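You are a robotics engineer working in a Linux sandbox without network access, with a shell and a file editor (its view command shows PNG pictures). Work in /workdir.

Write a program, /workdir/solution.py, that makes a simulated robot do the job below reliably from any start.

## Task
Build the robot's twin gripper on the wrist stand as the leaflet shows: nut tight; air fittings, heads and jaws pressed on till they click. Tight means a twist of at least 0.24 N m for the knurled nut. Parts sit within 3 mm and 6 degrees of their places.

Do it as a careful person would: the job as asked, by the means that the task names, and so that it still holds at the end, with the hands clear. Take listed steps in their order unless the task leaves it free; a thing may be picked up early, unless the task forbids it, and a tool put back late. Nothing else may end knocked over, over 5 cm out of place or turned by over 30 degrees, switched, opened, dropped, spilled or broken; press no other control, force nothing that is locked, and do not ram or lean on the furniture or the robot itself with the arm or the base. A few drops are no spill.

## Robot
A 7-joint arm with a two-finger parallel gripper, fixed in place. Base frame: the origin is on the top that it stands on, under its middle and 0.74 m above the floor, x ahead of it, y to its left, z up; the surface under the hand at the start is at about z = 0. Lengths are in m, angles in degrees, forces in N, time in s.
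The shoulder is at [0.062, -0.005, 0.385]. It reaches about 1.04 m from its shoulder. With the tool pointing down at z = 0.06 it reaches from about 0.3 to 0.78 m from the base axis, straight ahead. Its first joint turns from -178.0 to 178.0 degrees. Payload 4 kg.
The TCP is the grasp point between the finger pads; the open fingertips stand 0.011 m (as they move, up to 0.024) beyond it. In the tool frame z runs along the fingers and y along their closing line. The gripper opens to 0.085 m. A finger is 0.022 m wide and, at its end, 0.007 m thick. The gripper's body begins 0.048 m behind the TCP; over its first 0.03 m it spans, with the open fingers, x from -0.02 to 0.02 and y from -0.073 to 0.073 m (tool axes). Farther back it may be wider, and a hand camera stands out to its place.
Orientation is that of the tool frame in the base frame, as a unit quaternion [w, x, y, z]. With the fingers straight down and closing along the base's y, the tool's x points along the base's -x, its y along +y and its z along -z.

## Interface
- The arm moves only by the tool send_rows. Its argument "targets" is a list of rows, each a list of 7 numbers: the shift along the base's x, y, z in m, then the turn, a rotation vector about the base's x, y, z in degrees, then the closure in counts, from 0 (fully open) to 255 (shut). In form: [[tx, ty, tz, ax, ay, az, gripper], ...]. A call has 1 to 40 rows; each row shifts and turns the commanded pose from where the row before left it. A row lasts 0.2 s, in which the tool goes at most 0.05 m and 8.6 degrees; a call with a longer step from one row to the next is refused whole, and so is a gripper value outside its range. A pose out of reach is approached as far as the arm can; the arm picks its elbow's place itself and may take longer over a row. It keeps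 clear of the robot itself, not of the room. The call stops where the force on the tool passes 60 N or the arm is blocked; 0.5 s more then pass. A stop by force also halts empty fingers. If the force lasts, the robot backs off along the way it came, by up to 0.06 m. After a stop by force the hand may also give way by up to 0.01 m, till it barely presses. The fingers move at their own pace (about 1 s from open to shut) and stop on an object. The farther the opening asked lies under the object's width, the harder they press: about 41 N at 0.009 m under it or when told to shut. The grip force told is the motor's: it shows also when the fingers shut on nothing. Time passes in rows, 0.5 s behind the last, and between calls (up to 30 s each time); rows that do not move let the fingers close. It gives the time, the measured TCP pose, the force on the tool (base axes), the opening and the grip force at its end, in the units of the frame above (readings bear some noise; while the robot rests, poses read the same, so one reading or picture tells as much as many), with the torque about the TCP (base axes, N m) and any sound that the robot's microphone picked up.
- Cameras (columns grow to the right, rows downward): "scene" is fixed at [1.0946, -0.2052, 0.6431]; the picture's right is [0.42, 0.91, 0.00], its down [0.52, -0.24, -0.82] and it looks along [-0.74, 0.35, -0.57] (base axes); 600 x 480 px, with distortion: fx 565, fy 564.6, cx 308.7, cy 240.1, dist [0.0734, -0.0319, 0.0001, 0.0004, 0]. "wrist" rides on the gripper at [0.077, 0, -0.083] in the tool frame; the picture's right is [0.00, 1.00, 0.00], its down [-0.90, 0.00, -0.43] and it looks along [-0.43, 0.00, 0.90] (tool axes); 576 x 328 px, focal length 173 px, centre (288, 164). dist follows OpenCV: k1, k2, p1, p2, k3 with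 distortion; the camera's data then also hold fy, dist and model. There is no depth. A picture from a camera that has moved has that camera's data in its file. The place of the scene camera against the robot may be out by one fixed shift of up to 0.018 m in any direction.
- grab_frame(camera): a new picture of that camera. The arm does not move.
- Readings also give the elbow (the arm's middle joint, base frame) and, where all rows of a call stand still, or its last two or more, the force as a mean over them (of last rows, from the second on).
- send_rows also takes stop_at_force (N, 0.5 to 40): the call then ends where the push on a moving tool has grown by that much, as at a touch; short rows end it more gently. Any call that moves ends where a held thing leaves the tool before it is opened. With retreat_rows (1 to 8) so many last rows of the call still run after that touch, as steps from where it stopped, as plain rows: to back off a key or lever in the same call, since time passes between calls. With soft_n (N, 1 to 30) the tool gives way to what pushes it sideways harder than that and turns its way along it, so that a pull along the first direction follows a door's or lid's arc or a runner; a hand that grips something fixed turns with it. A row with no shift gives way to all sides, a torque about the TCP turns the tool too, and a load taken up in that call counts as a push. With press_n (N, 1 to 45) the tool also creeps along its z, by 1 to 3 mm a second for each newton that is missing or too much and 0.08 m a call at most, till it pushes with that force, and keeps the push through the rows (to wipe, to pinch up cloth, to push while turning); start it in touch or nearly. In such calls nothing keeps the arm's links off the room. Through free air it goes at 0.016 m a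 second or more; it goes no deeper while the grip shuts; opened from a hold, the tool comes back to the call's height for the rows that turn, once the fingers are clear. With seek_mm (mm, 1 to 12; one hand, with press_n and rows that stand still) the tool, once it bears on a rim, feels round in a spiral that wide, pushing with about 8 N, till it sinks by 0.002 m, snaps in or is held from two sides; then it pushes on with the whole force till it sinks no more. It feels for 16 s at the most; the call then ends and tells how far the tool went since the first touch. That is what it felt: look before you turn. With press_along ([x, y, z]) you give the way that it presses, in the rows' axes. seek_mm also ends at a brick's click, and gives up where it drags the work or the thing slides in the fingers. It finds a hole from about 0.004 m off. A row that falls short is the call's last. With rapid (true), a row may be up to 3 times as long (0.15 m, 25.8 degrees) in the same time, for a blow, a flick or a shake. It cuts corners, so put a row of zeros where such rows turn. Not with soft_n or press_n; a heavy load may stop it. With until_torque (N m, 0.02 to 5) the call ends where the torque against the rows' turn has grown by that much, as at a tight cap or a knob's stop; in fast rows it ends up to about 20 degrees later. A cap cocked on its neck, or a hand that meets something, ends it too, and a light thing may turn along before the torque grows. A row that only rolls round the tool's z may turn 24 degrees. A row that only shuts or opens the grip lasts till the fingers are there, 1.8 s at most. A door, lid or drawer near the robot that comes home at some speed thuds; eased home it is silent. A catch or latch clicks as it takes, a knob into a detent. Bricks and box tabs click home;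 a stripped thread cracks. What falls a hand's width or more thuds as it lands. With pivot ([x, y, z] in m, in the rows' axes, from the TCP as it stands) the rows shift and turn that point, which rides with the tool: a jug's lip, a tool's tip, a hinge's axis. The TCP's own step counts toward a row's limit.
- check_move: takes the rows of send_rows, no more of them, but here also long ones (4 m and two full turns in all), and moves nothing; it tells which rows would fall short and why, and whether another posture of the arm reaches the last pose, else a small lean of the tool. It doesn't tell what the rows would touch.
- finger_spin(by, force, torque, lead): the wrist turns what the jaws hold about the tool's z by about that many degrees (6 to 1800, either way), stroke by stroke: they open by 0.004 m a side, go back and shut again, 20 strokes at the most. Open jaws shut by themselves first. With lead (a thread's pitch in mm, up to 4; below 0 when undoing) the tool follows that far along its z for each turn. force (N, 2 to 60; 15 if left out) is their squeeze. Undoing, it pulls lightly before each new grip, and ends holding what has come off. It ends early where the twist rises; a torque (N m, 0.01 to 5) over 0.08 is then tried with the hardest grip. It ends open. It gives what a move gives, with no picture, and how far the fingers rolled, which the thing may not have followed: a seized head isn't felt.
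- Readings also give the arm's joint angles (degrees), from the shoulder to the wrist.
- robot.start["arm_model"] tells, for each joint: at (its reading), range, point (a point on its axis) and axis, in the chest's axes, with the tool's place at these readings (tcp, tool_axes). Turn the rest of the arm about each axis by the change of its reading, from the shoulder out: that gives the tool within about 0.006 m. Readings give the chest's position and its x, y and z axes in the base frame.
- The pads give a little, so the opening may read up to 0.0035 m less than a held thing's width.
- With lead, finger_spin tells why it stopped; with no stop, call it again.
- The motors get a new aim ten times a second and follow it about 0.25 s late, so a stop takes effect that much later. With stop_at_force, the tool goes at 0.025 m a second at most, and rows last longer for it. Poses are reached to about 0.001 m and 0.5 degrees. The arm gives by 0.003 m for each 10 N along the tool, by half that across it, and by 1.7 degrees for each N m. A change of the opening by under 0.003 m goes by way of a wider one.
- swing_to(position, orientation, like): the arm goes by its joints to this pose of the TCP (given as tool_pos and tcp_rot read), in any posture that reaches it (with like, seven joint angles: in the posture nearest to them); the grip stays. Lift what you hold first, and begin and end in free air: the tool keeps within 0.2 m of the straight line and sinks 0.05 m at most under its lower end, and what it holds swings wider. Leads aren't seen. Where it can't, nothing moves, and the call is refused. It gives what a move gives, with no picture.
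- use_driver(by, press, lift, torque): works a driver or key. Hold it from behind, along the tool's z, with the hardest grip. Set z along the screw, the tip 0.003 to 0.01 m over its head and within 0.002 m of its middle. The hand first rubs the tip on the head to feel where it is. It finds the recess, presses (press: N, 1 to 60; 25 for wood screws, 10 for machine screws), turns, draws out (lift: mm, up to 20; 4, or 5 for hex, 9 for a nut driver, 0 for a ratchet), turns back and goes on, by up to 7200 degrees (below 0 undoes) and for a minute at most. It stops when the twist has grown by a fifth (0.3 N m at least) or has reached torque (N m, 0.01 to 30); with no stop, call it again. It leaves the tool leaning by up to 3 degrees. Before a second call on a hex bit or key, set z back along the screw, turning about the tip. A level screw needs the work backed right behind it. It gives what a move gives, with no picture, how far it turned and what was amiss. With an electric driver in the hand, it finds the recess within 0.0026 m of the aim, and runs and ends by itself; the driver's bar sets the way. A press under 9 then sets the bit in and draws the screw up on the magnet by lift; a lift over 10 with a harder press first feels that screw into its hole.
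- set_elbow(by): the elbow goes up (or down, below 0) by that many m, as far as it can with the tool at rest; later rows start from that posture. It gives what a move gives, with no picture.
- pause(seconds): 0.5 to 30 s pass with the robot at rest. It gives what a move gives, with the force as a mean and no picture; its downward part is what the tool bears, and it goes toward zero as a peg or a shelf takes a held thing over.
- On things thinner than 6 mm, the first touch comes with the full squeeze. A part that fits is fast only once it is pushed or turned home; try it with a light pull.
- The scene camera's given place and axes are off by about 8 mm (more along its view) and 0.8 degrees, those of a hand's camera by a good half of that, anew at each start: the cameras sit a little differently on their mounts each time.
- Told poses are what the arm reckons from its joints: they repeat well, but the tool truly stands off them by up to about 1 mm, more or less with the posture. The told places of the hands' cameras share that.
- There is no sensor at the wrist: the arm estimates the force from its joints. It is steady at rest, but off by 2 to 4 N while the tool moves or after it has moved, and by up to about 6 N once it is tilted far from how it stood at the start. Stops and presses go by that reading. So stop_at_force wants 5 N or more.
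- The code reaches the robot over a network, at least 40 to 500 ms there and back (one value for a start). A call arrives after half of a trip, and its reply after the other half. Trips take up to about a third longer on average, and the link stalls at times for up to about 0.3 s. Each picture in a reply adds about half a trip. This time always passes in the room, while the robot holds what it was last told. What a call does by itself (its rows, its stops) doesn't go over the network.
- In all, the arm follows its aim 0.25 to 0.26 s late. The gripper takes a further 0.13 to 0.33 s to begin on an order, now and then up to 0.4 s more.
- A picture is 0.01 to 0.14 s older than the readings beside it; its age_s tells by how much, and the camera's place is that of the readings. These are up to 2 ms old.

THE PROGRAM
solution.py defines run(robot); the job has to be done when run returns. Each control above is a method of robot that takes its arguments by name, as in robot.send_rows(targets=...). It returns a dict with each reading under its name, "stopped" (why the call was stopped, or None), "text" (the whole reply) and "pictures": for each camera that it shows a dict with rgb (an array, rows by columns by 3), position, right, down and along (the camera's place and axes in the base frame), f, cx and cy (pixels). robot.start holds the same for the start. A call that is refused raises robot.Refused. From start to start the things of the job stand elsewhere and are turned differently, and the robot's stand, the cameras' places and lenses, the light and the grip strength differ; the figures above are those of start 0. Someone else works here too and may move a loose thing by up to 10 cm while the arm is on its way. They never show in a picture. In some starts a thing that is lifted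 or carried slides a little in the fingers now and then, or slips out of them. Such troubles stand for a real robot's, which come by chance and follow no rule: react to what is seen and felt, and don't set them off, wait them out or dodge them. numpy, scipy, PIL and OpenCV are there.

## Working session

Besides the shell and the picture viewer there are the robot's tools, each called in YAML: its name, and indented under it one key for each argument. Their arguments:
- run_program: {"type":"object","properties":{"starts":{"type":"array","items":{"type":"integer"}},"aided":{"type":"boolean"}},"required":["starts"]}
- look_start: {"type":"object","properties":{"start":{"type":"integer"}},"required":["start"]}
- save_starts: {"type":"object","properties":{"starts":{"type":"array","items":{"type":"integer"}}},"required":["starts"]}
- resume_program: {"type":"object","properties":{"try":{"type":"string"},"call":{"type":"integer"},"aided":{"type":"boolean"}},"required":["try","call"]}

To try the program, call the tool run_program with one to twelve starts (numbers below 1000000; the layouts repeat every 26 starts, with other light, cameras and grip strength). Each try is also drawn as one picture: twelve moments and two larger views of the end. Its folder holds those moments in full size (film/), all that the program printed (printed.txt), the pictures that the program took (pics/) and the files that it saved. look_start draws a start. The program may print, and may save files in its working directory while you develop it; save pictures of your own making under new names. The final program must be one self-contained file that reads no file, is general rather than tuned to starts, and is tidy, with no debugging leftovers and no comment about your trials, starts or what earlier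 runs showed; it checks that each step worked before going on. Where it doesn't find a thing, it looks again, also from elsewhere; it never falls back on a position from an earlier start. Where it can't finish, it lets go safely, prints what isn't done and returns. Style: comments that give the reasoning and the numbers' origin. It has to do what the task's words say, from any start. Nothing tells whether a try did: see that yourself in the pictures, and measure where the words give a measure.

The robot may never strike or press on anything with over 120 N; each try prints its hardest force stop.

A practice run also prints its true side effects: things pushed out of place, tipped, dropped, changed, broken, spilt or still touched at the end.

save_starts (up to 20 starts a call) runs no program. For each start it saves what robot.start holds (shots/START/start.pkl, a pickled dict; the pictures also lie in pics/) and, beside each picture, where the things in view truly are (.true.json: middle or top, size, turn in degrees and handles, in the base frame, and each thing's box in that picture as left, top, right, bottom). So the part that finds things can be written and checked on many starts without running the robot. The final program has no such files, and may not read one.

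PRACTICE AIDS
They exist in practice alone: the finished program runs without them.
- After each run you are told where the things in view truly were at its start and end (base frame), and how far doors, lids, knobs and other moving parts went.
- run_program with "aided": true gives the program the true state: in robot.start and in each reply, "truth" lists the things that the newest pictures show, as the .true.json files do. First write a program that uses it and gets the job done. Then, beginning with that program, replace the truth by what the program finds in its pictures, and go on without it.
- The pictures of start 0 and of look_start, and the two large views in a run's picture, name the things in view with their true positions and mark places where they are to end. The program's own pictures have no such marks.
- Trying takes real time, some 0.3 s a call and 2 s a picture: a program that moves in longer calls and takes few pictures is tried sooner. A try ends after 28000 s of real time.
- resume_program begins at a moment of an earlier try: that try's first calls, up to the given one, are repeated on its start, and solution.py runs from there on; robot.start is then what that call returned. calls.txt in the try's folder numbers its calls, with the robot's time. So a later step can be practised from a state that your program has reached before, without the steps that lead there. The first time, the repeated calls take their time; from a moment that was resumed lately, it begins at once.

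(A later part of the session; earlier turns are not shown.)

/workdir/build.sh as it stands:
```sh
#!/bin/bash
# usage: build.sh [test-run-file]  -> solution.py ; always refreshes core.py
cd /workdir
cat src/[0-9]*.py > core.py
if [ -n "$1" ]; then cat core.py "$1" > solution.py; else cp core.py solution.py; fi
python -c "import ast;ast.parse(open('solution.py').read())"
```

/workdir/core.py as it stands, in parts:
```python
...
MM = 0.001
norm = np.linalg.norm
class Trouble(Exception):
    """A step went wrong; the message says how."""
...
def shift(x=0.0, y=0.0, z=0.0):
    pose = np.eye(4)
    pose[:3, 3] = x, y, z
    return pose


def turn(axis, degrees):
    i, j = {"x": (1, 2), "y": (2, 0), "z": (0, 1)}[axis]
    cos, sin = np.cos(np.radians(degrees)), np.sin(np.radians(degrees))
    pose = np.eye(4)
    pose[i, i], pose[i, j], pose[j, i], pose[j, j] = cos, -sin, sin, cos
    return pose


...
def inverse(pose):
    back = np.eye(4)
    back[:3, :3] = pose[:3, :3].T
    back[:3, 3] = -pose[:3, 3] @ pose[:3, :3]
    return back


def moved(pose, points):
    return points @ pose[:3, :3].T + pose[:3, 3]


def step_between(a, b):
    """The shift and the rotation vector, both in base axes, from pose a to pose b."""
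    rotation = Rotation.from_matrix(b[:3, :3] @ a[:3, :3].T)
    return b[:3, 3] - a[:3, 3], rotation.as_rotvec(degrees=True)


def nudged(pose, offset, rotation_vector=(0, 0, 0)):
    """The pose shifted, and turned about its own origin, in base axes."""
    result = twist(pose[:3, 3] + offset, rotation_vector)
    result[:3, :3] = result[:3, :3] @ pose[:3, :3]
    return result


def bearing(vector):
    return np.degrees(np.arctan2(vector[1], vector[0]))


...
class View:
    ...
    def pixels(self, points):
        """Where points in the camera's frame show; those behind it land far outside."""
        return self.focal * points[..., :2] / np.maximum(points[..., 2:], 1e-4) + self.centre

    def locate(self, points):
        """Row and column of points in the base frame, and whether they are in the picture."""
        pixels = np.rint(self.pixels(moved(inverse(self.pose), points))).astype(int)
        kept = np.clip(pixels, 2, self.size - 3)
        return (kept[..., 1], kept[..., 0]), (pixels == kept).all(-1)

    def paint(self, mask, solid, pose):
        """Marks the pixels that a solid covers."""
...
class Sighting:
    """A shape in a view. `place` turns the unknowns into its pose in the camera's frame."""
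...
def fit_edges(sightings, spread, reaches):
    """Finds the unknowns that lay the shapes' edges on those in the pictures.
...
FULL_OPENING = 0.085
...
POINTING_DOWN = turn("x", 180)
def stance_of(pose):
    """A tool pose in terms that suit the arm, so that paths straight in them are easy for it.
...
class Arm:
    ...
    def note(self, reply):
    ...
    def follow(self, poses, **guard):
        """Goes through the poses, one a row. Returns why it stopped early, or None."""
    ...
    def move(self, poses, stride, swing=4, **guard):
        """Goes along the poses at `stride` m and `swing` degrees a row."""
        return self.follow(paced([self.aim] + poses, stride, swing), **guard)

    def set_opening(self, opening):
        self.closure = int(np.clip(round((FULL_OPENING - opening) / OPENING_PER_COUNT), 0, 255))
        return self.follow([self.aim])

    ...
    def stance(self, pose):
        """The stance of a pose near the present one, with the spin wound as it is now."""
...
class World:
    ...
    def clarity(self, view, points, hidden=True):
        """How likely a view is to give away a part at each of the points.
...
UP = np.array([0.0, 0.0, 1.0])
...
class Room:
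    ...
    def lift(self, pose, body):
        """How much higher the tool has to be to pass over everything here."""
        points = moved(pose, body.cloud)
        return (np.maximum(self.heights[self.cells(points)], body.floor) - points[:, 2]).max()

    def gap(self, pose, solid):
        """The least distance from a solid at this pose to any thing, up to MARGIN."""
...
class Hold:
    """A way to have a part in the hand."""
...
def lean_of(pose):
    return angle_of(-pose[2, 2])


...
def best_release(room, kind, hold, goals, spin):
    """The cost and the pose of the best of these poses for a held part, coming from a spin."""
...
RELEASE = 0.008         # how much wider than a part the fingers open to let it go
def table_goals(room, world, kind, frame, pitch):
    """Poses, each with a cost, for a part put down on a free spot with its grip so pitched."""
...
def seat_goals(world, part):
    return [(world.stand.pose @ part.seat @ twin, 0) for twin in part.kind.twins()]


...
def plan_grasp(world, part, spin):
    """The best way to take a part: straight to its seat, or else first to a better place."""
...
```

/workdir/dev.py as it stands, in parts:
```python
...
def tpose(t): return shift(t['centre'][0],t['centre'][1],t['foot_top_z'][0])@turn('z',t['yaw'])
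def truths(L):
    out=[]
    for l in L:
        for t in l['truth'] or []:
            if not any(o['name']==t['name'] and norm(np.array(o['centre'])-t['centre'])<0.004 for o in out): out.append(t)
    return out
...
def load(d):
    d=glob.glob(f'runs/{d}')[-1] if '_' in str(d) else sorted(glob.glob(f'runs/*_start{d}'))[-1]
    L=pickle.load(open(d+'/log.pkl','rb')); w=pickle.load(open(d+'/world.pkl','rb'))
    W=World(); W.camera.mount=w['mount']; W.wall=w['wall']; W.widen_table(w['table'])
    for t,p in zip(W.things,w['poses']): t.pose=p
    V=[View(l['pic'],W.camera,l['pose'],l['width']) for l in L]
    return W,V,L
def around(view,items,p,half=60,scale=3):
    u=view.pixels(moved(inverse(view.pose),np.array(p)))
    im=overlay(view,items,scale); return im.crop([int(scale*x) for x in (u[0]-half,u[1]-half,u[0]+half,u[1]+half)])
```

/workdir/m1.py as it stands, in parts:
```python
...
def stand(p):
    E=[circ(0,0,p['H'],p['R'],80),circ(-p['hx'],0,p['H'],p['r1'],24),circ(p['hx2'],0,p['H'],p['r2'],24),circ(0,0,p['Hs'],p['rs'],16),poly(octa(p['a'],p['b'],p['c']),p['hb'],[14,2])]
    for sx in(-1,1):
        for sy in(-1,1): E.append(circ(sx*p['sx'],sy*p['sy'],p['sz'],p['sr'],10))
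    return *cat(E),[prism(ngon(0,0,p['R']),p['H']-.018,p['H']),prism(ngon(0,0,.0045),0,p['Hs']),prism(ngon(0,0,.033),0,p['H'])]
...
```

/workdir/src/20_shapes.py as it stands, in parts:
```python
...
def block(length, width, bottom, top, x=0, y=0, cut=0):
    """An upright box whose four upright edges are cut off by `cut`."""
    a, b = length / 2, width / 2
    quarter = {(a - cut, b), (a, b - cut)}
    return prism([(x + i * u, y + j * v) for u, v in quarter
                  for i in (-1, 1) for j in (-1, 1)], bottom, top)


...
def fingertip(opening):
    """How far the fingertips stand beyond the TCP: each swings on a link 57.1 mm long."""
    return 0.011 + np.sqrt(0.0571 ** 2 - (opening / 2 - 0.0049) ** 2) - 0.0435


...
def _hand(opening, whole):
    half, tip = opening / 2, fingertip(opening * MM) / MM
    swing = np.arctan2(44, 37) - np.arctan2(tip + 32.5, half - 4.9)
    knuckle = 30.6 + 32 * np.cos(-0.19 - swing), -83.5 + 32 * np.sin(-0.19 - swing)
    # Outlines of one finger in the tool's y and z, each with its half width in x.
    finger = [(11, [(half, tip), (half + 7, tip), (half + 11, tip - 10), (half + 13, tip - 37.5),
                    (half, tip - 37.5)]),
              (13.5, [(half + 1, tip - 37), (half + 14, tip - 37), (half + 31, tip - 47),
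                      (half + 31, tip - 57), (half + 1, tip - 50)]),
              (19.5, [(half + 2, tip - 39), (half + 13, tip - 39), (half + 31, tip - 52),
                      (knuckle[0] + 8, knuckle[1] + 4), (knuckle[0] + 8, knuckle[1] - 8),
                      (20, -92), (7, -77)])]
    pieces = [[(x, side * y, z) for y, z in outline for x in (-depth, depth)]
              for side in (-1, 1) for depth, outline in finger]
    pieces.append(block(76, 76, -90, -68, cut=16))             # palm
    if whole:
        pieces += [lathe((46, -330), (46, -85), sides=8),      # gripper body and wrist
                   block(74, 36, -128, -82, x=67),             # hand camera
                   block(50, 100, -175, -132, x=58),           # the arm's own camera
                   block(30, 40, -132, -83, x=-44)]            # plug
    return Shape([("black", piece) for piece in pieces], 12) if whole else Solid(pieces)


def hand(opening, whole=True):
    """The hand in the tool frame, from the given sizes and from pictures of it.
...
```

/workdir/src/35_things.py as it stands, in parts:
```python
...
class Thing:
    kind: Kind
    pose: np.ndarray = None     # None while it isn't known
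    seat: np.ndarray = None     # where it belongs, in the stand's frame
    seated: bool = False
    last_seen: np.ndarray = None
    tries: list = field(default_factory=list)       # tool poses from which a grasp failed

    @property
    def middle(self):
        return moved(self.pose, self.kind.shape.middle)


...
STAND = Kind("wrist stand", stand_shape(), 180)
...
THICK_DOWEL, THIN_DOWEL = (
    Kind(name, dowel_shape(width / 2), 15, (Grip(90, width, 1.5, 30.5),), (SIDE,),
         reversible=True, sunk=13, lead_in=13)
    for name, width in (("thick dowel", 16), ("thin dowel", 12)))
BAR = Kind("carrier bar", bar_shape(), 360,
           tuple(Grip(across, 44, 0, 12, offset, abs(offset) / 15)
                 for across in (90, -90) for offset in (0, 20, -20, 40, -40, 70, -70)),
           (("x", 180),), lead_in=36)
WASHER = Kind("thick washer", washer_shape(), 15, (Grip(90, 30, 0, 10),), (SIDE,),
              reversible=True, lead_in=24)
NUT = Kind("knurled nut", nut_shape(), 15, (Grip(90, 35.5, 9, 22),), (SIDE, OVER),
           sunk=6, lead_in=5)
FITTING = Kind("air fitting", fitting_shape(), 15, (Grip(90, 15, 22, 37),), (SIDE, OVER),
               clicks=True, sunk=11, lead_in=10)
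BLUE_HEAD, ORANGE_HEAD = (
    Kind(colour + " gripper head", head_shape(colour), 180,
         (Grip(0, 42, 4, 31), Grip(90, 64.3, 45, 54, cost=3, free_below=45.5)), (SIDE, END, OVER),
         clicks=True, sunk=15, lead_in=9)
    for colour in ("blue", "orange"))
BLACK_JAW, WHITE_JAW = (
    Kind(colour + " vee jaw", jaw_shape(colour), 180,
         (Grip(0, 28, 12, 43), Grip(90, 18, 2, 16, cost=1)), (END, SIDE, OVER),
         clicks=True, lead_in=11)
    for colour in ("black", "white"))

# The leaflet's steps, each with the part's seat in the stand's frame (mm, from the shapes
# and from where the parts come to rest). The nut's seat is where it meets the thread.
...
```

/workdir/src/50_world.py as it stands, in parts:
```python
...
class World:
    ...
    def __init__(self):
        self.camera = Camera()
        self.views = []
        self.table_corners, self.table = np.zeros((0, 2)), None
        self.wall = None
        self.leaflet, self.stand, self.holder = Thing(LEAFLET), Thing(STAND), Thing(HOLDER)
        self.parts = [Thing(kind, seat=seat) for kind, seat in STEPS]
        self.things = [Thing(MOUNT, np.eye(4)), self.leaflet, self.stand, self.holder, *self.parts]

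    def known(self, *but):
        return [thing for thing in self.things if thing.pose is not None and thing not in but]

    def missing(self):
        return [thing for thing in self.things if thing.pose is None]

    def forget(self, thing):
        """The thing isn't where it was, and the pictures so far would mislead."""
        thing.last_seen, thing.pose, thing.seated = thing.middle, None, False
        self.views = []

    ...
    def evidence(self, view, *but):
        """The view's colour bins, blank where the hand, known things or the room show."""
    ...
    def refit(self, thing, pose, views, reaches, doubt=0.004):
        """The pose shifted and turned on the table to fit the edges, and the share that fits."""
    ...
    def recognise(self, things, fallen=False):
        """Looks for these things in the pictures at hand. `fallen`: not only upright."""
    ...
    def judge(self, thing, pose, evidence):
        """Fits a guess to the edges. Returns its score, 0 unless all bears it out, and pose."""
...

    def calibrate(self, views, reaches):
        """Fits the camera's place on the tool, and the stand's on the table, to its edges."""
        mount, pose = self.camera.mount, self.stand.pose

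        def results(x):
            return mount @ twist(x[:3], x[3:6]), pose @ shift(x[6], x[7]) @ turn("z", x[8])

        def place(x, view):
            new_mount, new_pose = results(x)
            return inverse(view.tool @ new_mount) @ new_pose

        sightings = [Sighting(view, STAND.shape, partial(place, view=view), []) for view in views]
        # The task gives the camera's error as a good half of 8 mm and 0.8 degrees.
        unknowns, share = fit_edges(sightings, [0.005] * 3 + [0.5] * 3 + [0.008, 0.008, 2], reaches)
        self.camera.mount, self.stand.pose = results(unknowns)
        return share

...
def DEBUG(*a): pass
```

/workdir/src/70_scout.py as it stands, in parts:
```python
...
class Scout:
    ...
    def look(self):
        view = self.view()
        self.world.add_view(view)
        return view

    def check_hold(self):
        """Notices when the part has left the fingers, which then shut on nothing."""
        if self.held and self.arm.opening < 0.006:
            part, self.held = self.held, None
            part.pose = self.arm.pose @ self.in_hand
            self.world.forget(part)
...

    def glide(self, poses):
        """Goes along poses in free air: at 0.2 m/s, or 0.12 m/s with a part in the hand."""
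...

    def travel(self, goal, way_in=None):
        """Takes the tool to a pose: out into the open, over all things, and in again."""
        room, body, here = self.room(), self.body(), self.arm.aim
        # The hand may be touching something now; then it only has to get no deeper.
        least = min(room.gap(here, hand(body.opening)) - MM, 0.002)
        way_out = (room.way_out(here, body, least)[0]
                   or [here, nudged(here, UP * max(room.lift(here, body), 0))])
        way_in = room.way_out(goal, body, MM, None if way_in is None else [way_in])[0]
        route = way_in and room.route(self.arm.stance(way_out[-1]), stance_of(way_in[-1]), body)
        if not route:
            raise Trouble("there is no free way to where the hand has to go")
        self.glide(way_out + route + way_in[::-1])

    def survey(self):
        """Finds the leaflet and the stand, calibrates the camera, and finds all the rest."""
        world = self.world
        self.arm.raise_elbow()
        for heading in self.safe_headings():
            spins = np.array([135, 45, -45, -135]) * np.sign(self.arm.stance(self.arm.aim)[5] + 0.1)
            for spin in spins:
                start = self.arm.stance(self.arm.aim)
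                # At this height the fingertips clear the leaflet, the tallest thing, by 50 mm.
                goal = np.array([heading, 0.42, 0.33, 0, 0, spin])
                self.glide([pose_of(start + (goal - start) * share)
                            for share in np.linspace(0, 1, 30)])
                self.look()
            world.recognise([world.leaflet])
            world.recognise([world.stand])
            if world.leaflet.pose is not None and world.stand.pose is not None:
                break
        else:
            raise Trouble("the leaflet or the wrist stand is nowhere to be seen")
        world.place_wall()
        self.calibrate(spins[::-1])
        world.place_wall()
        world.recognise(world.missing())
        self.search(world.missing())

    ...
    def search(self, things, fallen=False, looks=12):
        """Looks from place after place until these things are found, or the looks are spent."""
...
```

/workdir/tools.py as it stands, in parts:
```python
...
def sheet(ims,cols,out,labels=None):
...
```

View /workdir/v/a.png

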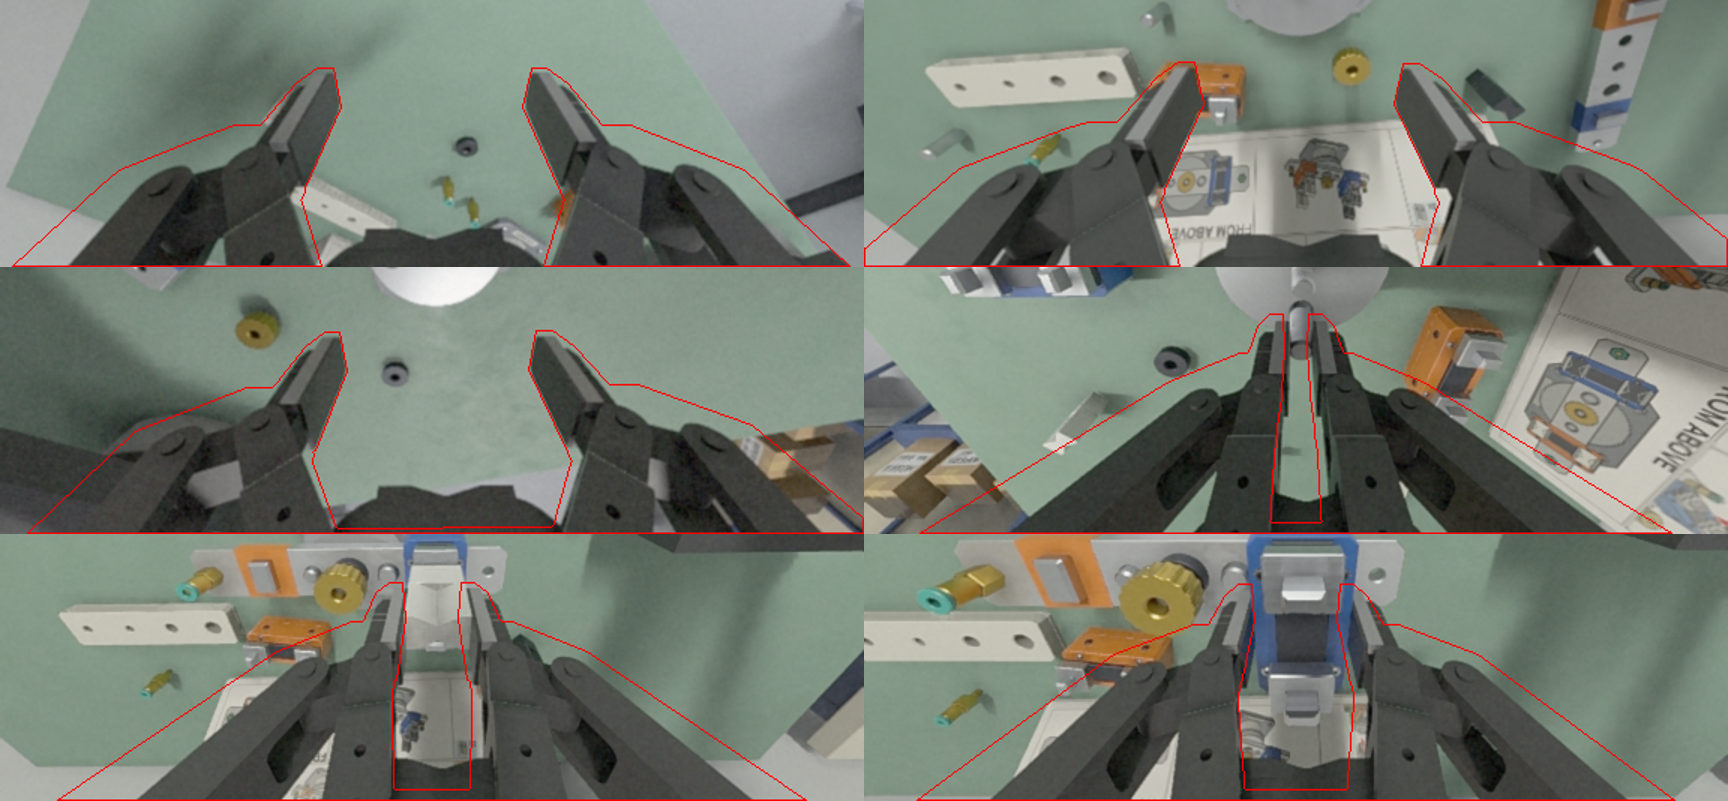

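```bash
cd /workdir && export OMP_NUM_THREADS=1 && python - <<'E'
s=open('src/20_shapes.py').read()
s=s.replace("block(76, 76, -90, -68, cut=16)","block(76, 76, -90, -60, cut=16)")
open('src/20_shapes.py','w').write(s)
s=open('src/35_things.py').read()
a=s.index("# The leaflet's steps")
s=s[:a]+'''# The leaflet's steps: each part, what it goes onto, and its seat in the stand's frame (mm, from
# the shapes and from where the parts come to rest). The nut's is where it meets the thread.
STEPS = [(kind, base, shift(x * MM, y * MM, z * MM)) for kind, base, x, y, z in (
    (THICK_DOWEL, STAND, -31, 0, 47), (THIN_DOWEL, STAND, 31, 0, 47), (BAR, STAND, 0, 0, 60),
    (WASHER, BAR, 0, 0, 72), (NUT, BAR, 0, 0, 91),
    (FITTING, BAR, -113, 0, 62), (FITTING, BAR, 113, 0, 62),
    (BLUE_HEAD, BAR, -69, 0, 72), (ORANGE_HEAD, BAR, 69, 0, 72),
    (BLACK_JAW, BLUE_HEAD, -69, -28, 116), (BLACK_JAW, BLUE_HEAD, -69, 28, 116),
    (WHITE_JAW, ORANGE_HEAD, 69, -28, 116), (WHITE_JAW, ORANGE_HEAD, 69, 28, 116))]
NUT_TRAVEL = 0.009      # six turns of its thread take it down onto the washer
NUT_PITCH = 1.5         # mm
NUT_TORQUE = 0.3        # N m: a quarter over what the task asks


'''
s=s.replace('''    seat: np.ndarray = None     # where it belongs, in the stand's frame
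''','''    base: Kind = None           # what it goes onto
    seat: np.ndarray = None     # where it belongs, in the stand's frame
''')
open('src/35_things.py','w').write(s)
s=open('src/50_world.py').read()
s=s.replace("[Thing(kind, seat=seat) for kind, seat in STEPS]","[Thing(kind, None, base, seat) for kind, base, seat in STEPS]")
open('src/50_world.py','w').write(s)
E
cat > src/80_fitter.py <<'E'
# ------------------------------------------------------------------- the job

LOOK_OFF = 0.06         # the last look at a part is taken from this far before the grasp
HOVER = 0.012           # and that at its seat from this far above the first touch


class Fitter(Scout):
    """Picks the parts up and fits them."""

    def spin(self):
        return self.arm.stance(self.arm.aim)[5]

    def take(self, part):
        """Finds a part, grasps it, and returns the plan that the grasp was made by."""
        arm, world = self.arm, self.world
        for _ in range(5):
            if part.pose is None:
                self.back_off()
                arm.set_opening(FULL_OPENING)
                self.search([part], fallen=True)
            if part.pose is None:
                raise Trouble(f"the {part.kind.name} is nowhere to be seen")
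            plan, planned_at = plan_grasp(world, part, self.spin()), part.pose
            if plan is None:
                raise Trouble(f"there is no way to grasp the {part.kind.name} where it is")
            relative = plan.hold.frame @ plan.hold.tool
            arm.set_opening(plan.opening)
            self.travel(nudged(part.pose @ relative, plan.way_in * LOOK_OFF), plan.way_in)
            world.confirm(part, self.look())
            DEBUG("confirm", part, planned_at, plan)
            if part.pose is not None:
                offset, rotation = step_between(planned_at @ relative, part.pose @ relative)
                if norm(offset) < 0.005 and norm(rotation) < 6:
                    self.close_on(part, plan)
                    return plan
        raise Trouble(f"the {part.kind.name} doesn't stay where it is seen")

    def close_on(self, part, plan):
        arm, hold = self.arm, plan.hold
        grasp = part.pose @ hold.frame @ hold.tool
        arm.move([nudged(grasp, plan.way_in * LOOK_OFF * 0.8)], 0.01)
        stopped = arm.move([grasp], 0.005, stop_at_force=10)
        if not stopped:
            arm.set_opening(0)
        DEBUG("closed", part, stopped)
        # The pads give, so the opening reads up to 3.5 mm less than the width.
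        if stopped or not -4 < arm.opening / MM - hold.grip.width < 2.5:
            part.tries.append(grasp)
            self.let_go(plan.opening)
            self.world.forget(part)
            raise Trouble(f"the grasp on the {part.kind.name} failed")
        # The pads centre the part and square it; in their own plane it stays as it stood.
        seen = inverse(arm.pose) @ part.pose @ hold.frame
        frame = inverse(hold.tool)
        frame = turn("y", bearing(frame[::2, 2]) - bearing(seen[::2, 2])) @ frame
        frame[:3, 3] = seen[:3, 3] * [1, 0, 1]
        self.held, self.in_hand = part, frame @ inverse(hold.frame)
        self.world.views = []

    def back_off(self):
        """Takes the hand straight out into the open."""
        self.glide(self.way_out(self.room(), self.body()))

    def let_go(self, opening):
        if self.held:
            self.held.pose, self.held = self.arm.pose @ self.in_hand, None
        self.arm.set_opening(opening)
        self.back_off()

    def refit_held(self, view):
        """Sees whether the part has slid or turned between the pads."""
        part, before = self.held, self.in_hand
        down = -self.arm.pose[2, :3] * [1, 0, 1]
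        down /= norm(down)
        pads = shift(z=fingertip(view.opening) - 0.01)

        def in_hand(x):
            slide = down * x[0] + np.cross(down, [0, 1, 0]) * x[1]
            return shift(*slide) @ pads @ turn("y", x[2]) @ inverse(pads) @ before

        back = inverse(self.world.camera.mount)
        sighting = Sighting(view, part.kind.shape, lambda x: back @ in_hand(x), [])
        unknowns, share = fit_edges([sighting], (0.004, 0.001, 2), (8, 5, 3, 2, 1.5))
        DEBUG("held", part, unknowns, share)
        self.in_hand = in_hand(unknowns)
        part.pose = self.arm.pose @ self.in_hand

    def seat_seen(self, part, view):
        """The part's seat, measured in this view on what it goes onto.

        Taken from the posture in which the part goes in, this cancels the arm's own errors.
        """
        world = self.world
        base = next(thing for thing in world.things if thing.kind is part.base)
        seat = world.stand.pose @ part.seat

        def motion(x):
            return seat @ shift(*x[:3]) @ turn("z", x[3]) @ inverse(seat)

        sightings = world.sightings(base, [view], lambda x: motion(x) @ base.pose)
        unknowns, share = fit_edges(sightings, (0.0015, 0.0015, 0.0007, 0.7), (4, 2.5, 1.5))
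        DEBUG("seat", part, unknowns, share)
        return motion(unknowns) @ seat

    def hold_now(self, plan):
        frame = plan.hold.frame
        return Hold(plan.hold.grip, frame, inverse(self.in_hand @ frame), 0)

    def set_down(self, part, plan):
        """Puts the held part on a free spot, to be taken better from there."""
        room, hold = self.room(), self.hold_now(plan)
        goals = table_goals(room, self.world, part.kind, hold.frame, plan.pitch)
        goal = best_release(room, part.kind, hold, goals, self.spin())[1]
        if goal is None:
            raise Trouble(f"there is no place to put the {part.kind.name} down")
        self.travel(nudged(goal @ inverse(self.in_hand), UP * 0.02), UP)
        self.refit_held(self.view())
        tool = goal @ inverse(self.in_hand)
        self.arm.move([nudged(tool, UP * 0.008)], 0.006)
        self.arm.move([nudged(tool, UP * -0.002)], 0.002, stop_at_force=6)
        self.check_hold()
        self.let_go(hold.grip.width * MM + RELEASE)
        part.pose = goal

    def line_up(self, part, plan):
        """Brings the held part just above its seat. Returns the tool's pose with it seated."""
        goal = best_release(self.room(), part.kind, self.hold_now(plan),
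                            seat_goals(self.world, part), self.spin())[1]
        if goal is None:
            raise Trouble(f"the {part.kind.name} can't be fitted as it is held")
        twin = inverse(self.world.stand.pose @ part.seat) @ goal
        above = UP * (part.kind.lead_in * MM + HOVER)
        self.travel(nudged(goal @ inverse(self.in_hand), above), UP)
        for _ in range(3):
            view = self.view()
            self.refit_held(view)
            tool = self.seat_seen(part, view) @ twin @ inverse(self.in_hand)
            offset, rotation = step_between(self.arm.pose, nudged(tool, above))
            if norm(offset) < 0.003 and norm(rotation) < 1.5:
                break
            self.arm.move([nudged(tool, above)], 0.006, 3)
            self.check_hold()
        return tool

    def push_home(self, part, tool):
        """Lowers the held part into its seat by feel. Returns whether it got there."""
        arm, kind = self.arm, part.kind
        arm.sounds = ""

        def is_home():
            self.check_hold()
            DEBUG("push", part, tool)
            if kind.clicks:
                return arm.sounds.rfind("snap") > arm.sounds.rfind("pop")
            return (arm.pose - tool)[2, 3] < 0.0025

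        arm.move([nudged(tool, UP * (kind.lead_in + 4) * MM)], 0.004)
        for force in (8, 12, 16):
            arm.move([nudged(tool, UP * -0.003)], 0.002, stop_at_force=force)
            if is_home():
                return True
            # A chamfer pushes the hand toward the hole.
            tool = nudged(tool, (arm.pose - arm.aim)[:3, 3] * [1.5, 1.5, 0])
            arm.move([nudged(tool, UP * ((arm.pose - tool)[2, 3] + 0.002))], 0.002)
        arm.follow([arm.aim] * 10, press_n=12, seek_mm=4, press_along=[0, 0, -1])
        arm.aim = arm.pose
        DEBUG("text", arm.text)
        return is_home()

    def insert(self, part, plan):
        for _ in range(3):
            tool = self.line_up(part, plan)
            if self.push_home(part, tool):
                self.let_go(plan.hold.grip.width * MM + RELEASE)
                part.pose, part.seated = self.world.stand.pose @ part.seat, True
                return
            self.arm.move([nudged(self.arm.aim, UP * (part.kind.lead_in * MM + HOVER))], 0.004)
            self.check_hold()
        raise Trouble(f"the {part.kind.name} won't go into its seat")

    def height_over_seat(self, part):
        """Measures in a new picture how far a fitted part stands above its seat."""
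        view, pose = self.view(), part.pose
        fits = [fit_edges(self.world.sightings(part, [view],
                                               lambda x: nudged(pose, x + UP * raised)),
                          (0.0007, 0.0007, 0.002), (3, 2, 1.5)) + (raised,)
                for raised in np.arange(0, part.kind.lead_in + 5, 4) * MM]
        unknowns, share, raised = max(fits, key=lambda fit: fit[1])
        DEBUG("height", part, unknowns + UP * raised, share)
        return unknowns[2] + raised

    def tighten(self, nut):
        """Runs the nut down its thread with the fingers, till it is tight."""
        arm = self.arm
        grip = NUT.grips[0]
        # The fingertips start level with the knurl's lower edge, and follow it down.
        hold = Hold(grip, np.eye(4), shift(z=grip.low * MM + fingertip(grip.width * MM))
                    @ POINTING_DOWN, 0)
        arm.set_opening(grip.width * MM + 0.016)
        goal = best_release(self.room(), NUT, hold, seat_goals(self.world, nut), 0)[1]
        self.travel(nudged(goal @ hold.tool, UP * 0.04), UP)
        twin = inverse(self.world.stand.pose @ nut.seat) @ goal
        tool = self.seat_seen(nut, self.view()) @ twin @ hold.tool
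        arm.move([nudged(tool, UP * 0.02), tool], 0.005, stop_at_force=10)
        for _ in range(6):
            arm.note(self.robot.finger_spin(by=1800, force=15, torque=NUT_TORQUE, lead=NUT_PITCH))
            arm.aim = arm.pose
            DEBUG("text", arm.text)
            if "torque asked" in arm.text:
                break
        else:
            raise Trouble("the nut doesn't get tight")
        nut.pose = nudged(nut.pose, UP * -NUT_TRAVEL)
        self.let_go(grip.width * MM + 0.016)

    def fit(self, part):
        """Does one step of the leaflet, starting it again after a mishap."""
        for _ in range(8):
            try:
                plan = self.take(part)
                if not plan.to_seat:
                    self.set_down(part, plan)
                    continue
                self.insert(part, plan)
                if part.kind is NUT:
                    self.tighten(part)
                self.height_over_seat(part)
                return
            except Trouble as trouble:
                print(f"Trying again: {trouble}.")
                if self.held:
                    self.set_down(part, plan)
        raise Trouble(f"the {part.kind.name} couldn't be fitted")


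E
python - <<'E'
s=open('src/70_scout.py').read()
a=s.index("    def travel(self"); b=s.index("    def survey")
s=s[:a]+'''    def way_out(self, room, body):
        here = self.arm.aim
        # The hand may be touching something now; then it only has to get no deeper.
        least = min(room.gap(here, hand(body.opening)) - MM, 0.002)
        return (room.way_out(here, body, least, [UP, -here[:3, 2], -here[:3, 2] * [1, 1, 0.3]])[0]
                or [here, nudged(here, UP * max(room.lift(here, body), 0))])

    def travel(self, goal, direction=None):
        """Takes the tool to a pose: out into the open, over all things, and in again.

        If a direction is given, the hand comes in from there.
        """
        room, body = self.room(), self.body()
        way_out = self.way_out(room, body)
        way_in = room.way_out(goal, body, MM, None if direction is None else [direction])[0]
        route = way_in and room.route(self.arm.stance(way_out[-1]), stance_of(way_in[-1]), body)
        if not route:
            raise Trouble("there is no free way to where the hand has to go")
        self.glide(way_out + route + way_in[::-1])

'''+s[b:]
open('src/70_scout.py','w').write(s)
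s=open('src/50_world.py').read()
s=s.replace('''    def calibrate(self, views, reaches):''','''    def confirm(self, part, view):
        """Fits a part anew in a close view; failing that, looks for it all over the view."""
        if part.pose is not None:
            rough = self.refit(part, part.pose, [view], (7, 4))[0]
            score, pose = self.judge(part, rough, [self.evidence(view, part)])
            if score > 0:
                part.pose = pose
                return
            self.forget(part)
            self.views = [view]
        self.recognise([part], fallen=True)

    def calibrate(self, views, reaches):''')
open('src/50_world.py','w').write(s)
E
./build.sh; cat > t5.py <<'E'
from dev import *
import sys
# offline grasp planning on the surveyed maps
for n in sys.argv[1:]:
    W,V,L=load(n); T=truths(L); out=[]; t0=time.time()
    for th in W.missing():
        for t in T:
            if t['name']==th.kind.name and th.pose is None and all(norm(k.middle-t['centre'])>.012 for k in W.known()): th.pose=tpose(t)
    for p in W.parts:
        if p.pose is not None:
            pl=plan_grasp(W,p,0)
            if pl is None: out.append(f'!!{p.kind.name}{p.pose[:2,3].round(2)}')
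            elif pl.cost>3: G=p.pose@pl.hold.frame@pl.hold.tool; out.append(f"{p.kind.name}{p.pose[:2,3].round(2)} c{pl.cost:.1f} lean{lean_of(G):.0f} {'' if pl.to_seat else 'REGRASP'} off{pl.hold.grip.offset} w{pl.hold.grip.width}")
        p.pose=W.stand.pose@p.seat; p.seated=True
    print(n,round(time.time()-t0,1),'s;','; '.join(out))
E
(python t5.py $(seq 130 136) > /tmp/a 2>&1 & python t5.py $(seq 137 143) > /tmp/b 2>&1; wait; cat /tmp/a /tmp/b)
```

```text
Traceback (most recent call last):
  File "/workdir/t5.py", line 11, in <module>
    pl=plan_grasp(W,p,0)
  File "/workdir/core.py", line 1389, in plan_grasp
    for detour, pitch in ((0, 0), (6, 0)) + ((12, 90), (12, -90)) * upside_down:
                                            ~~~~~~~~~~~~~~~~~~~~~~^~~~~~~~~~~~~
TypeError: can't multiply sequence by non-int of type 'numpy.bool'
Traceback (most recent call last):
  File "/workdir/t5.py", line 11, in <module>
    pl=plan_grasp(W,p,0)
  File "/workdir/core.py", line 1389, in plan_grasp
    for detour, pitch in ((0, 0), (6, 0)) + ((12, 90), (12, -90)) * upside_down:
                                            ~~~~~~~~~~~~~~~~~~~~~~^~~~~~~~~~~~~
TypeError: can't multiply sequence by non-int of type 'numpy.bool'
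```

```bash
cd /workdir && export OMP_NUM_THREADS=1 && sed -i 's/    for detour, pitch in ((0, 0), (6, 0)) + ((12, 90), (12, -90)) \* upside_down:/    for detour, pitch in ((0, 0), (6, 0), (12, 90), (12, -90))[:4 if upside_down else 2]:/' src/65_holds.py && ./build.sh && (python t5.py $(seq 130 136) > /tmp/a 2>&1 & python t5.py $(seq 137 143) > /tmp/b 2>&1; wait; cat /tmp/a /tmp/b)
```

```text
130 14.5 s; thick dowel[0.72 0.09] c3.7 lean0  off0 w16; thin dowel[0.7  0.37] c4.2 lean10  off0 w12; carrier bar[0.13 0.25] c5.7 lean20  off0 w44; thick washer[0.4  0.02] c4.0 lean0  off0 w30; blue gripper head[0.31 0.14] c5.2 lean0  off0 w64.3; orange gripper head[0.41 0.09] c4.8 lean0  off0 w64.3
131 32.0 s; thick dowel[0.62 0.36] c3.7 lean0  off0 w16; thin dowel[0.89 0.24] c8.0 lean35 REGRASP off0 w12; carrier bar[0.27 0.36] c3.7 lean0  off0 w44; thick washer[0.67 0.07] c4.0 lean0  off0 w30; air fitting[0.89 0.43] c10.2 lean50 REGRASP off0 w15; !!air fitting[0.6  0.25]; blue gripper head[0.16 0.22] c6.9 lean15  off0 w64.3; orange gripper head[0.59 0.16] c6.3 lean0  off0 w64.3; black vee jaw[0.34 0.21] c4.6 lean35  off0 w28
132 16.7 s; thick dowel[0.72 0.27] c4.0 lean5  off0 w16; thin dowel[0.59 0.49] c4.7 lean0  off0 w12; carrier bar[-0.04  0.4 ] c4.9 lean15  off0 w44; thick washer[0.53 0.12] c4.0 lean0  off0 w30; blue gripper head[0.16 0.13] c11.8 lean55 REGRASP off0 w42; orange gripper head[0.33 0.08] c5.2 lean5  off0 w64.3; black vee jaw[0.2  0.29] c9.6 lean25  off0 w18
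133 17.5 s; thick dowel[ 0.57 -0.21] c3.7 lean0  off0 w16; thin dowel[0.75 0.04] c3.8 lean0  off0 w12; !!carrier bar[ 0.01 -0.17]; thick washer[ 0.27 -0.29] c4.0 lean0  off0 w30; blue gripper head[ 0.48 -0.02] c4.9 lean0  off0 w64.3; orange gripper head[ 0.4 -0.3] c4.7 lean0  off0 w64.3; white vee jaw[ 0.82 -0.15] c6.4 lean20  off0 w18
134 16.8 s; thick dowel[ 0.44 -0.22] c3.7 lean0  off0 w16; thin dowel[ 0.53 -0.06] c3.8 lean0  off0 w12; carrier bar[0.35 0.15] c3.9 lean0  off0 w44; thick washer[ 0.3  -0.11] c4.3 lean5  off0 w30; blue gripper head[ 0.23 -0.03] c7.2 lean25 REGRASP off0 w42; orange gripper head[ 0.79 -0.47] c11.4 lean35  off0 w64.3; white vee jaw[ 0.89 -0.31] c9.3 lean35  off0 w18
135 19.4 s; thick dowel[0.23 0.18] c4.1 lean10  off0 w16; thin dowel[0.66 0.2 ] c3.8 lean0  off0 w12; carrier bar[0.1  0.27] c6.4 lean0  off-70 w44; thick washer[0.76 0.17] c4.4 lean5  off0 w30; blue gripper head[0.36 0.37] c4.8 lean0  off0 w64.3; orange gripper head[0.92 0.15] c16.4 lean40 REGRASP off0 w64.3; white vee jaw[0.88 0.25] c10.0 lean35  off0 w18; white vee jaw[0.5  0.19] c9.4 lean35  off0 w18
136 15.4 s; thick dowel[ 0.76 -0.17] c3.9 lean5  off0 w16; thin dowel[ 0.68 -0.32] c3.9 lean5  off0 w12; carrier bar[0.4  0.06] c3.6 lean0  off0 w44; thick washer[ 0.29 -0.15] c4.3 lean5  off0 w30; blue gripper head[ 0.59 -0.06] c4.8 lean0  off0 w64.3; orange gripper head[ 0.65 -0.4 ] c5.2 lean5  off0 w64.3; white vee jaw[ 0.88 -0.24] c8.4 lean25  off0 w18
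137 19.2 s; thick dowel[0.44 0.32] c3.7 lean0  off0 w16; thin dowel[0.45 0.12] c3.8 lean0  off0 w12; !!carrier bar[-0.09  0.32]; thick washer[0.39 0.1 ] c4.0 lean0  off0 w30; blue gripper head[0.16 0.36] c5.0 lean0  off0 w64.3; !!orange gripper head[0.49 0.24]
138 27.2 s; thick dowel[0.32 0.17] c3.7 lean0  off0 w16; thin dowel[0.52 0.29] c3.8 lean0  off0 w12; carrier bar[0.12 0.36] c3.8 lean0  off0 w44; thick washer[0.47 0.16] c4.2 lean0  off0 w30; air fitting[0.84 0.39] c5.7 lean30  off0 w15; air fitting[0.51 0.21] c6.1 lean35  off0 w15; blue gripper head[0.36 0.38] c4.9 lean0  off0 w64.3; orange gripper head[0.5  0.38] c4.7 lean0  off0 w64.3; !!black vee jaw[0.25 0.24]
139 16.6 s; thick dowel[0.36 0.3 ] c3.7 lean0  off0 w16; thin dowel[0.19 0.34] c3.8 lean0  off0 w12; carrier bar[0.72 0.7 ] c13.1 lean55 REGRASP off0 w44; thick washer[0.32 0.6 ] c4.0 lean0  off0 w30; blue gripper head[0.43 0.55] c7.7 lean30 REGRASP off0 w42; orange gripper head[0.11 0.56] c4.8 lean0  off0 w64.3; black vee jaw[0.46 0.72] c4.8 lean30  off0 w28; white vee jaw[0.22 0.08] c8.3 lean20  off0 w18
140 25.2 s; thick dowel[0.69 0.17] c3.7 lean0  off0 w16; thin dowel[0.53 0.12] c3.9 lean0  off0 w12; carrier bar[0.87 0.09] c5.8 lean20  off0 w44; thick washer[0.31 0.31] c4.0 lean0  off0 w30; air fitting[0.22 0.03] c3.4 lean20  off0 w15; blue gripper head[0.44 0.09] c4.6 lean0  off0 w64.3; orange gripper head[0.65 0.09] c5.8 lean10  off0 w64.3; black vee jaw[0.78 0.26] c6.3 lean20  off0 w18; !!black vee jaw[0.67 0.25]; white vee jaw[0.42 0.26] c6.5 lean20  off0 w18
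141 18.5 s; thick dowel[0.74 0.24] c3.9 lean5  off0 w16; thin dowel[0.47 0.31] c3.8 lean0  off0 w12; carrier bar[0.23 0.32] c4.4 lean0  off0 w44; thick washer[0.68 0.14] c4.0 lean0  off0 w30; knurled nut[0.15 0.16] c4.1 lean20  off0 w35.5; blue gripper head[0.52 0.14] c5.0 lean0  off0 w64.3; orange gripper head[0.33 0.08] c4.9 lean0  off0 w64.3; black vee jaw[0.21 0.11] c10.2 lean40 REGRASP off0 w18; white vee jaw[0.77 0.35] c3.2 lean25  off0 w28
142 27.1 s; thick dowel[0.46 0.16] c3.7 lean0  off0 w16; thin dowel[0.56 0.13] c3.8 lean0  off0 w12; carrier bar[0.25 0.19] c4.7 lean5  off0 w44; thick washer[ 0.55 -0.19] c4.0 lean0  off0 w30; air fitting[0.96 0.07] c6.8 lean35  off0 w15; blue gripper head[ 0.47 -0.1 ] c4.6 lean0  off0 w64.3; orange gripper head[ 0.93 -0.14] c8.2 lean35 REGRASP off0 w42; black vee jaw[ 0.31 -0.  ] c6.3 lean20  off0 w18; black vee jaw[0.35 0.03] c13.3 lean60 REGRASP off0 w18; !!white vee jaw[0.61 0.05]
143 14.3 s; thick dowel[0.76 0.43] c6.3 lean25  off0 w16; thin dowel[0.48 0.29] c3.8 lean0  off0 w12; carrier bar[0.04 0.38] c4.7 lean0  off0 w44; thick washer[0.47 0.13] c4.0 lean0  off0 w30; blue gripper head[0.37 0.07] c4.8 lean0  off0 w64.3; orange gripper head[0.45 0.37] c4.8 lean0  off0 w64.3; !!black vee jaw[0.13 0.19]
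```

```bash
cd /workdir && export OMP_NUM_THREADS=1
python - <<'E'
from dev import *
ims=[]
for n,p in ((133,(0.015,-.165,0)),(137,(-.05,.22,0.05)),(143,(.11,.19,0.03))):
    W,V,L=load(n)
    q=[float(W.clarity(v,np.array([p]),False)[0])+1e-3*v.locate(np.array(p))[1] for v in V]
    ims+=[around(V[i],[(k.kind.shape,k.pose) for k in W.known()],p,75,3) for i in np.argsort(q)[::-1][:2]]
sheet([ims[i] for i in (0,2,4,1,3,5)],3,'v/a.png')
E
```

```text
(no output)
```

View /workdir/v/a.png

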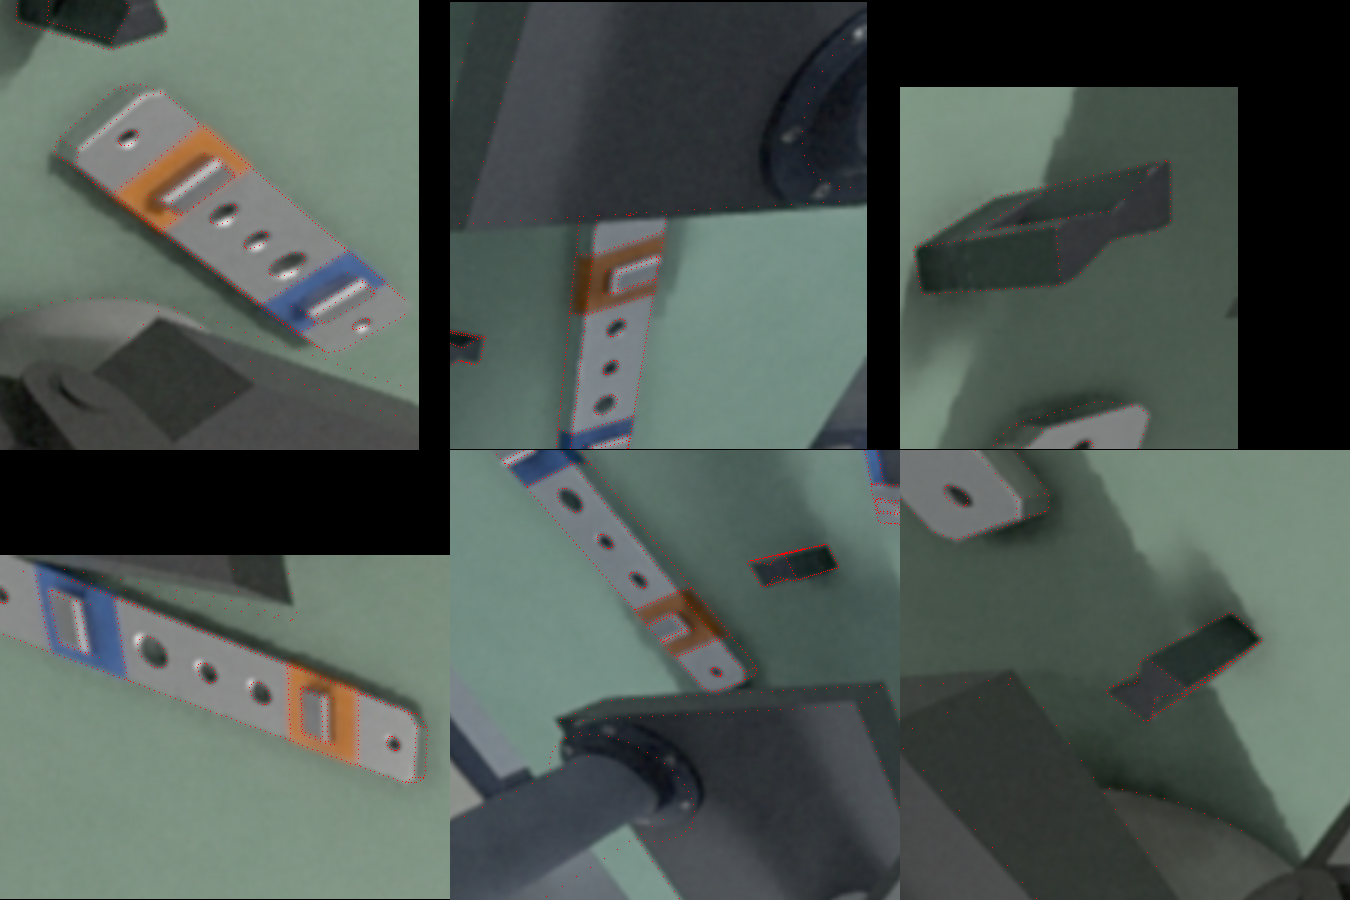

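```bash
cd /workdir && export OMP_NUM_THREADS=1 && python - <<'E'
from dev import *
VV=[]
for n in (130,131,132,133,134,137,139,143,136):
    W,V,L=load(n); VV+=V
def heat(make,A,Z):
    H=np.zeros((len(Z),len(A))); N=H+3
    a,z,s=np.meshgrid(A,Z,np.linspace(0,1,9)); P=make(a,z,s); P2=make(a,z,s+.01)
    for v in VV:
        if norm(v.pose[:3,3]-P.mean((0,1,2)))>.55: continue
        g=np.log(v.image+8); gx=cv2.Sobel(g,-1,1,0); gy=cv2.Sobel(g,-1,0,1)
        m=np.zeros(v.colours.shape,'u1'); v.paint(m,hand(v.opening,False),v.tool)
        wh,ins=v.locate(P); ins&=m[wh]==0
        if not ins.any(): continue
        d=v.pixels(moved(inverse(v.pose),P2))-v.pixels(moved(inverse(v.pose),P)); d/=norm(d,axis=-1,keepdims=True)+1e-9
        e=norm(gx[wh]*d[...,1:]-gy[wh]*d[...,:1],axis=-1).clip(0,1.5)*ins
        H+=np.median(e,axis=2); N+=ins.mean(2)>.5
    return H/N
Z=np.arange(.13,-.005,-.001); ims=[]
for name,make,A in (('y-',lambda a,z,s:np.stack([-.04+.13*s,a,z],-1),np.arange(-.18,-.06,.001)),('y+',lambda a,z,s:np.stack([-.02+.11*s,a,z],-1),np.arange(.14,.26,.001)),('x+',lambda a,z,s:np.stack([a,-.08+.26*s,z],-1),np.arange(.05,.17,.001))):
    H=heat(make,A,Z); im=Image.fromarray((H/H.max()*255).astype('u1')).resize((len(A)*3,len(Z)*3),0).convert('RGB'); ims.append(im)
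    from scipy.ndimage import maximum_filter
    pk=np.argwhere((H==maximum_filter(H,9))&(H>.45*H.max())); print(name,[(round(A[j]*1000),round(Z[i]*1000),round(H[i,j],2)) for i,j in sorted(pk.tolist(),key=lambda p:-H[p[0],p[1]])[:5]])
W,V,L=load(132); ims+=[Image.fromarray((((V[i].image/255).clip(0,1)**.55)*255).astype('u1')) for i in range(len(V)) if V[i].locate(np.array([0.0,.16,.1]))[1] and V[i].locate(np.array([0,.16,.1]))[0][0]<200][:3]
sheet(ims,3,'v/a.png')
E
```

```text
y- [(-128, 60, np.float64(0.73)), (-121, 43, np.float64(0.71)), (-123, 54, np.float64(0.69)), (-130, 69, np.float64(0.65)), (-125, 33, np.float64(0.63))]
y+ [(215, 102, np.float64(1.16)), (216, 69, np.float64(1.16)), (217, 83, np.float64(0.77)), (226, 124, np.float64(0.71)), (228, 130, np.float64(0.68))]
x+ [(119, 66, np.float64(1.03)), (132, 80, np.float64(0.79)), (120, 100, np.float64(0.78)), (129, 107, np.float64(0.76)), (108, -4, np.float64(0.74))]
```

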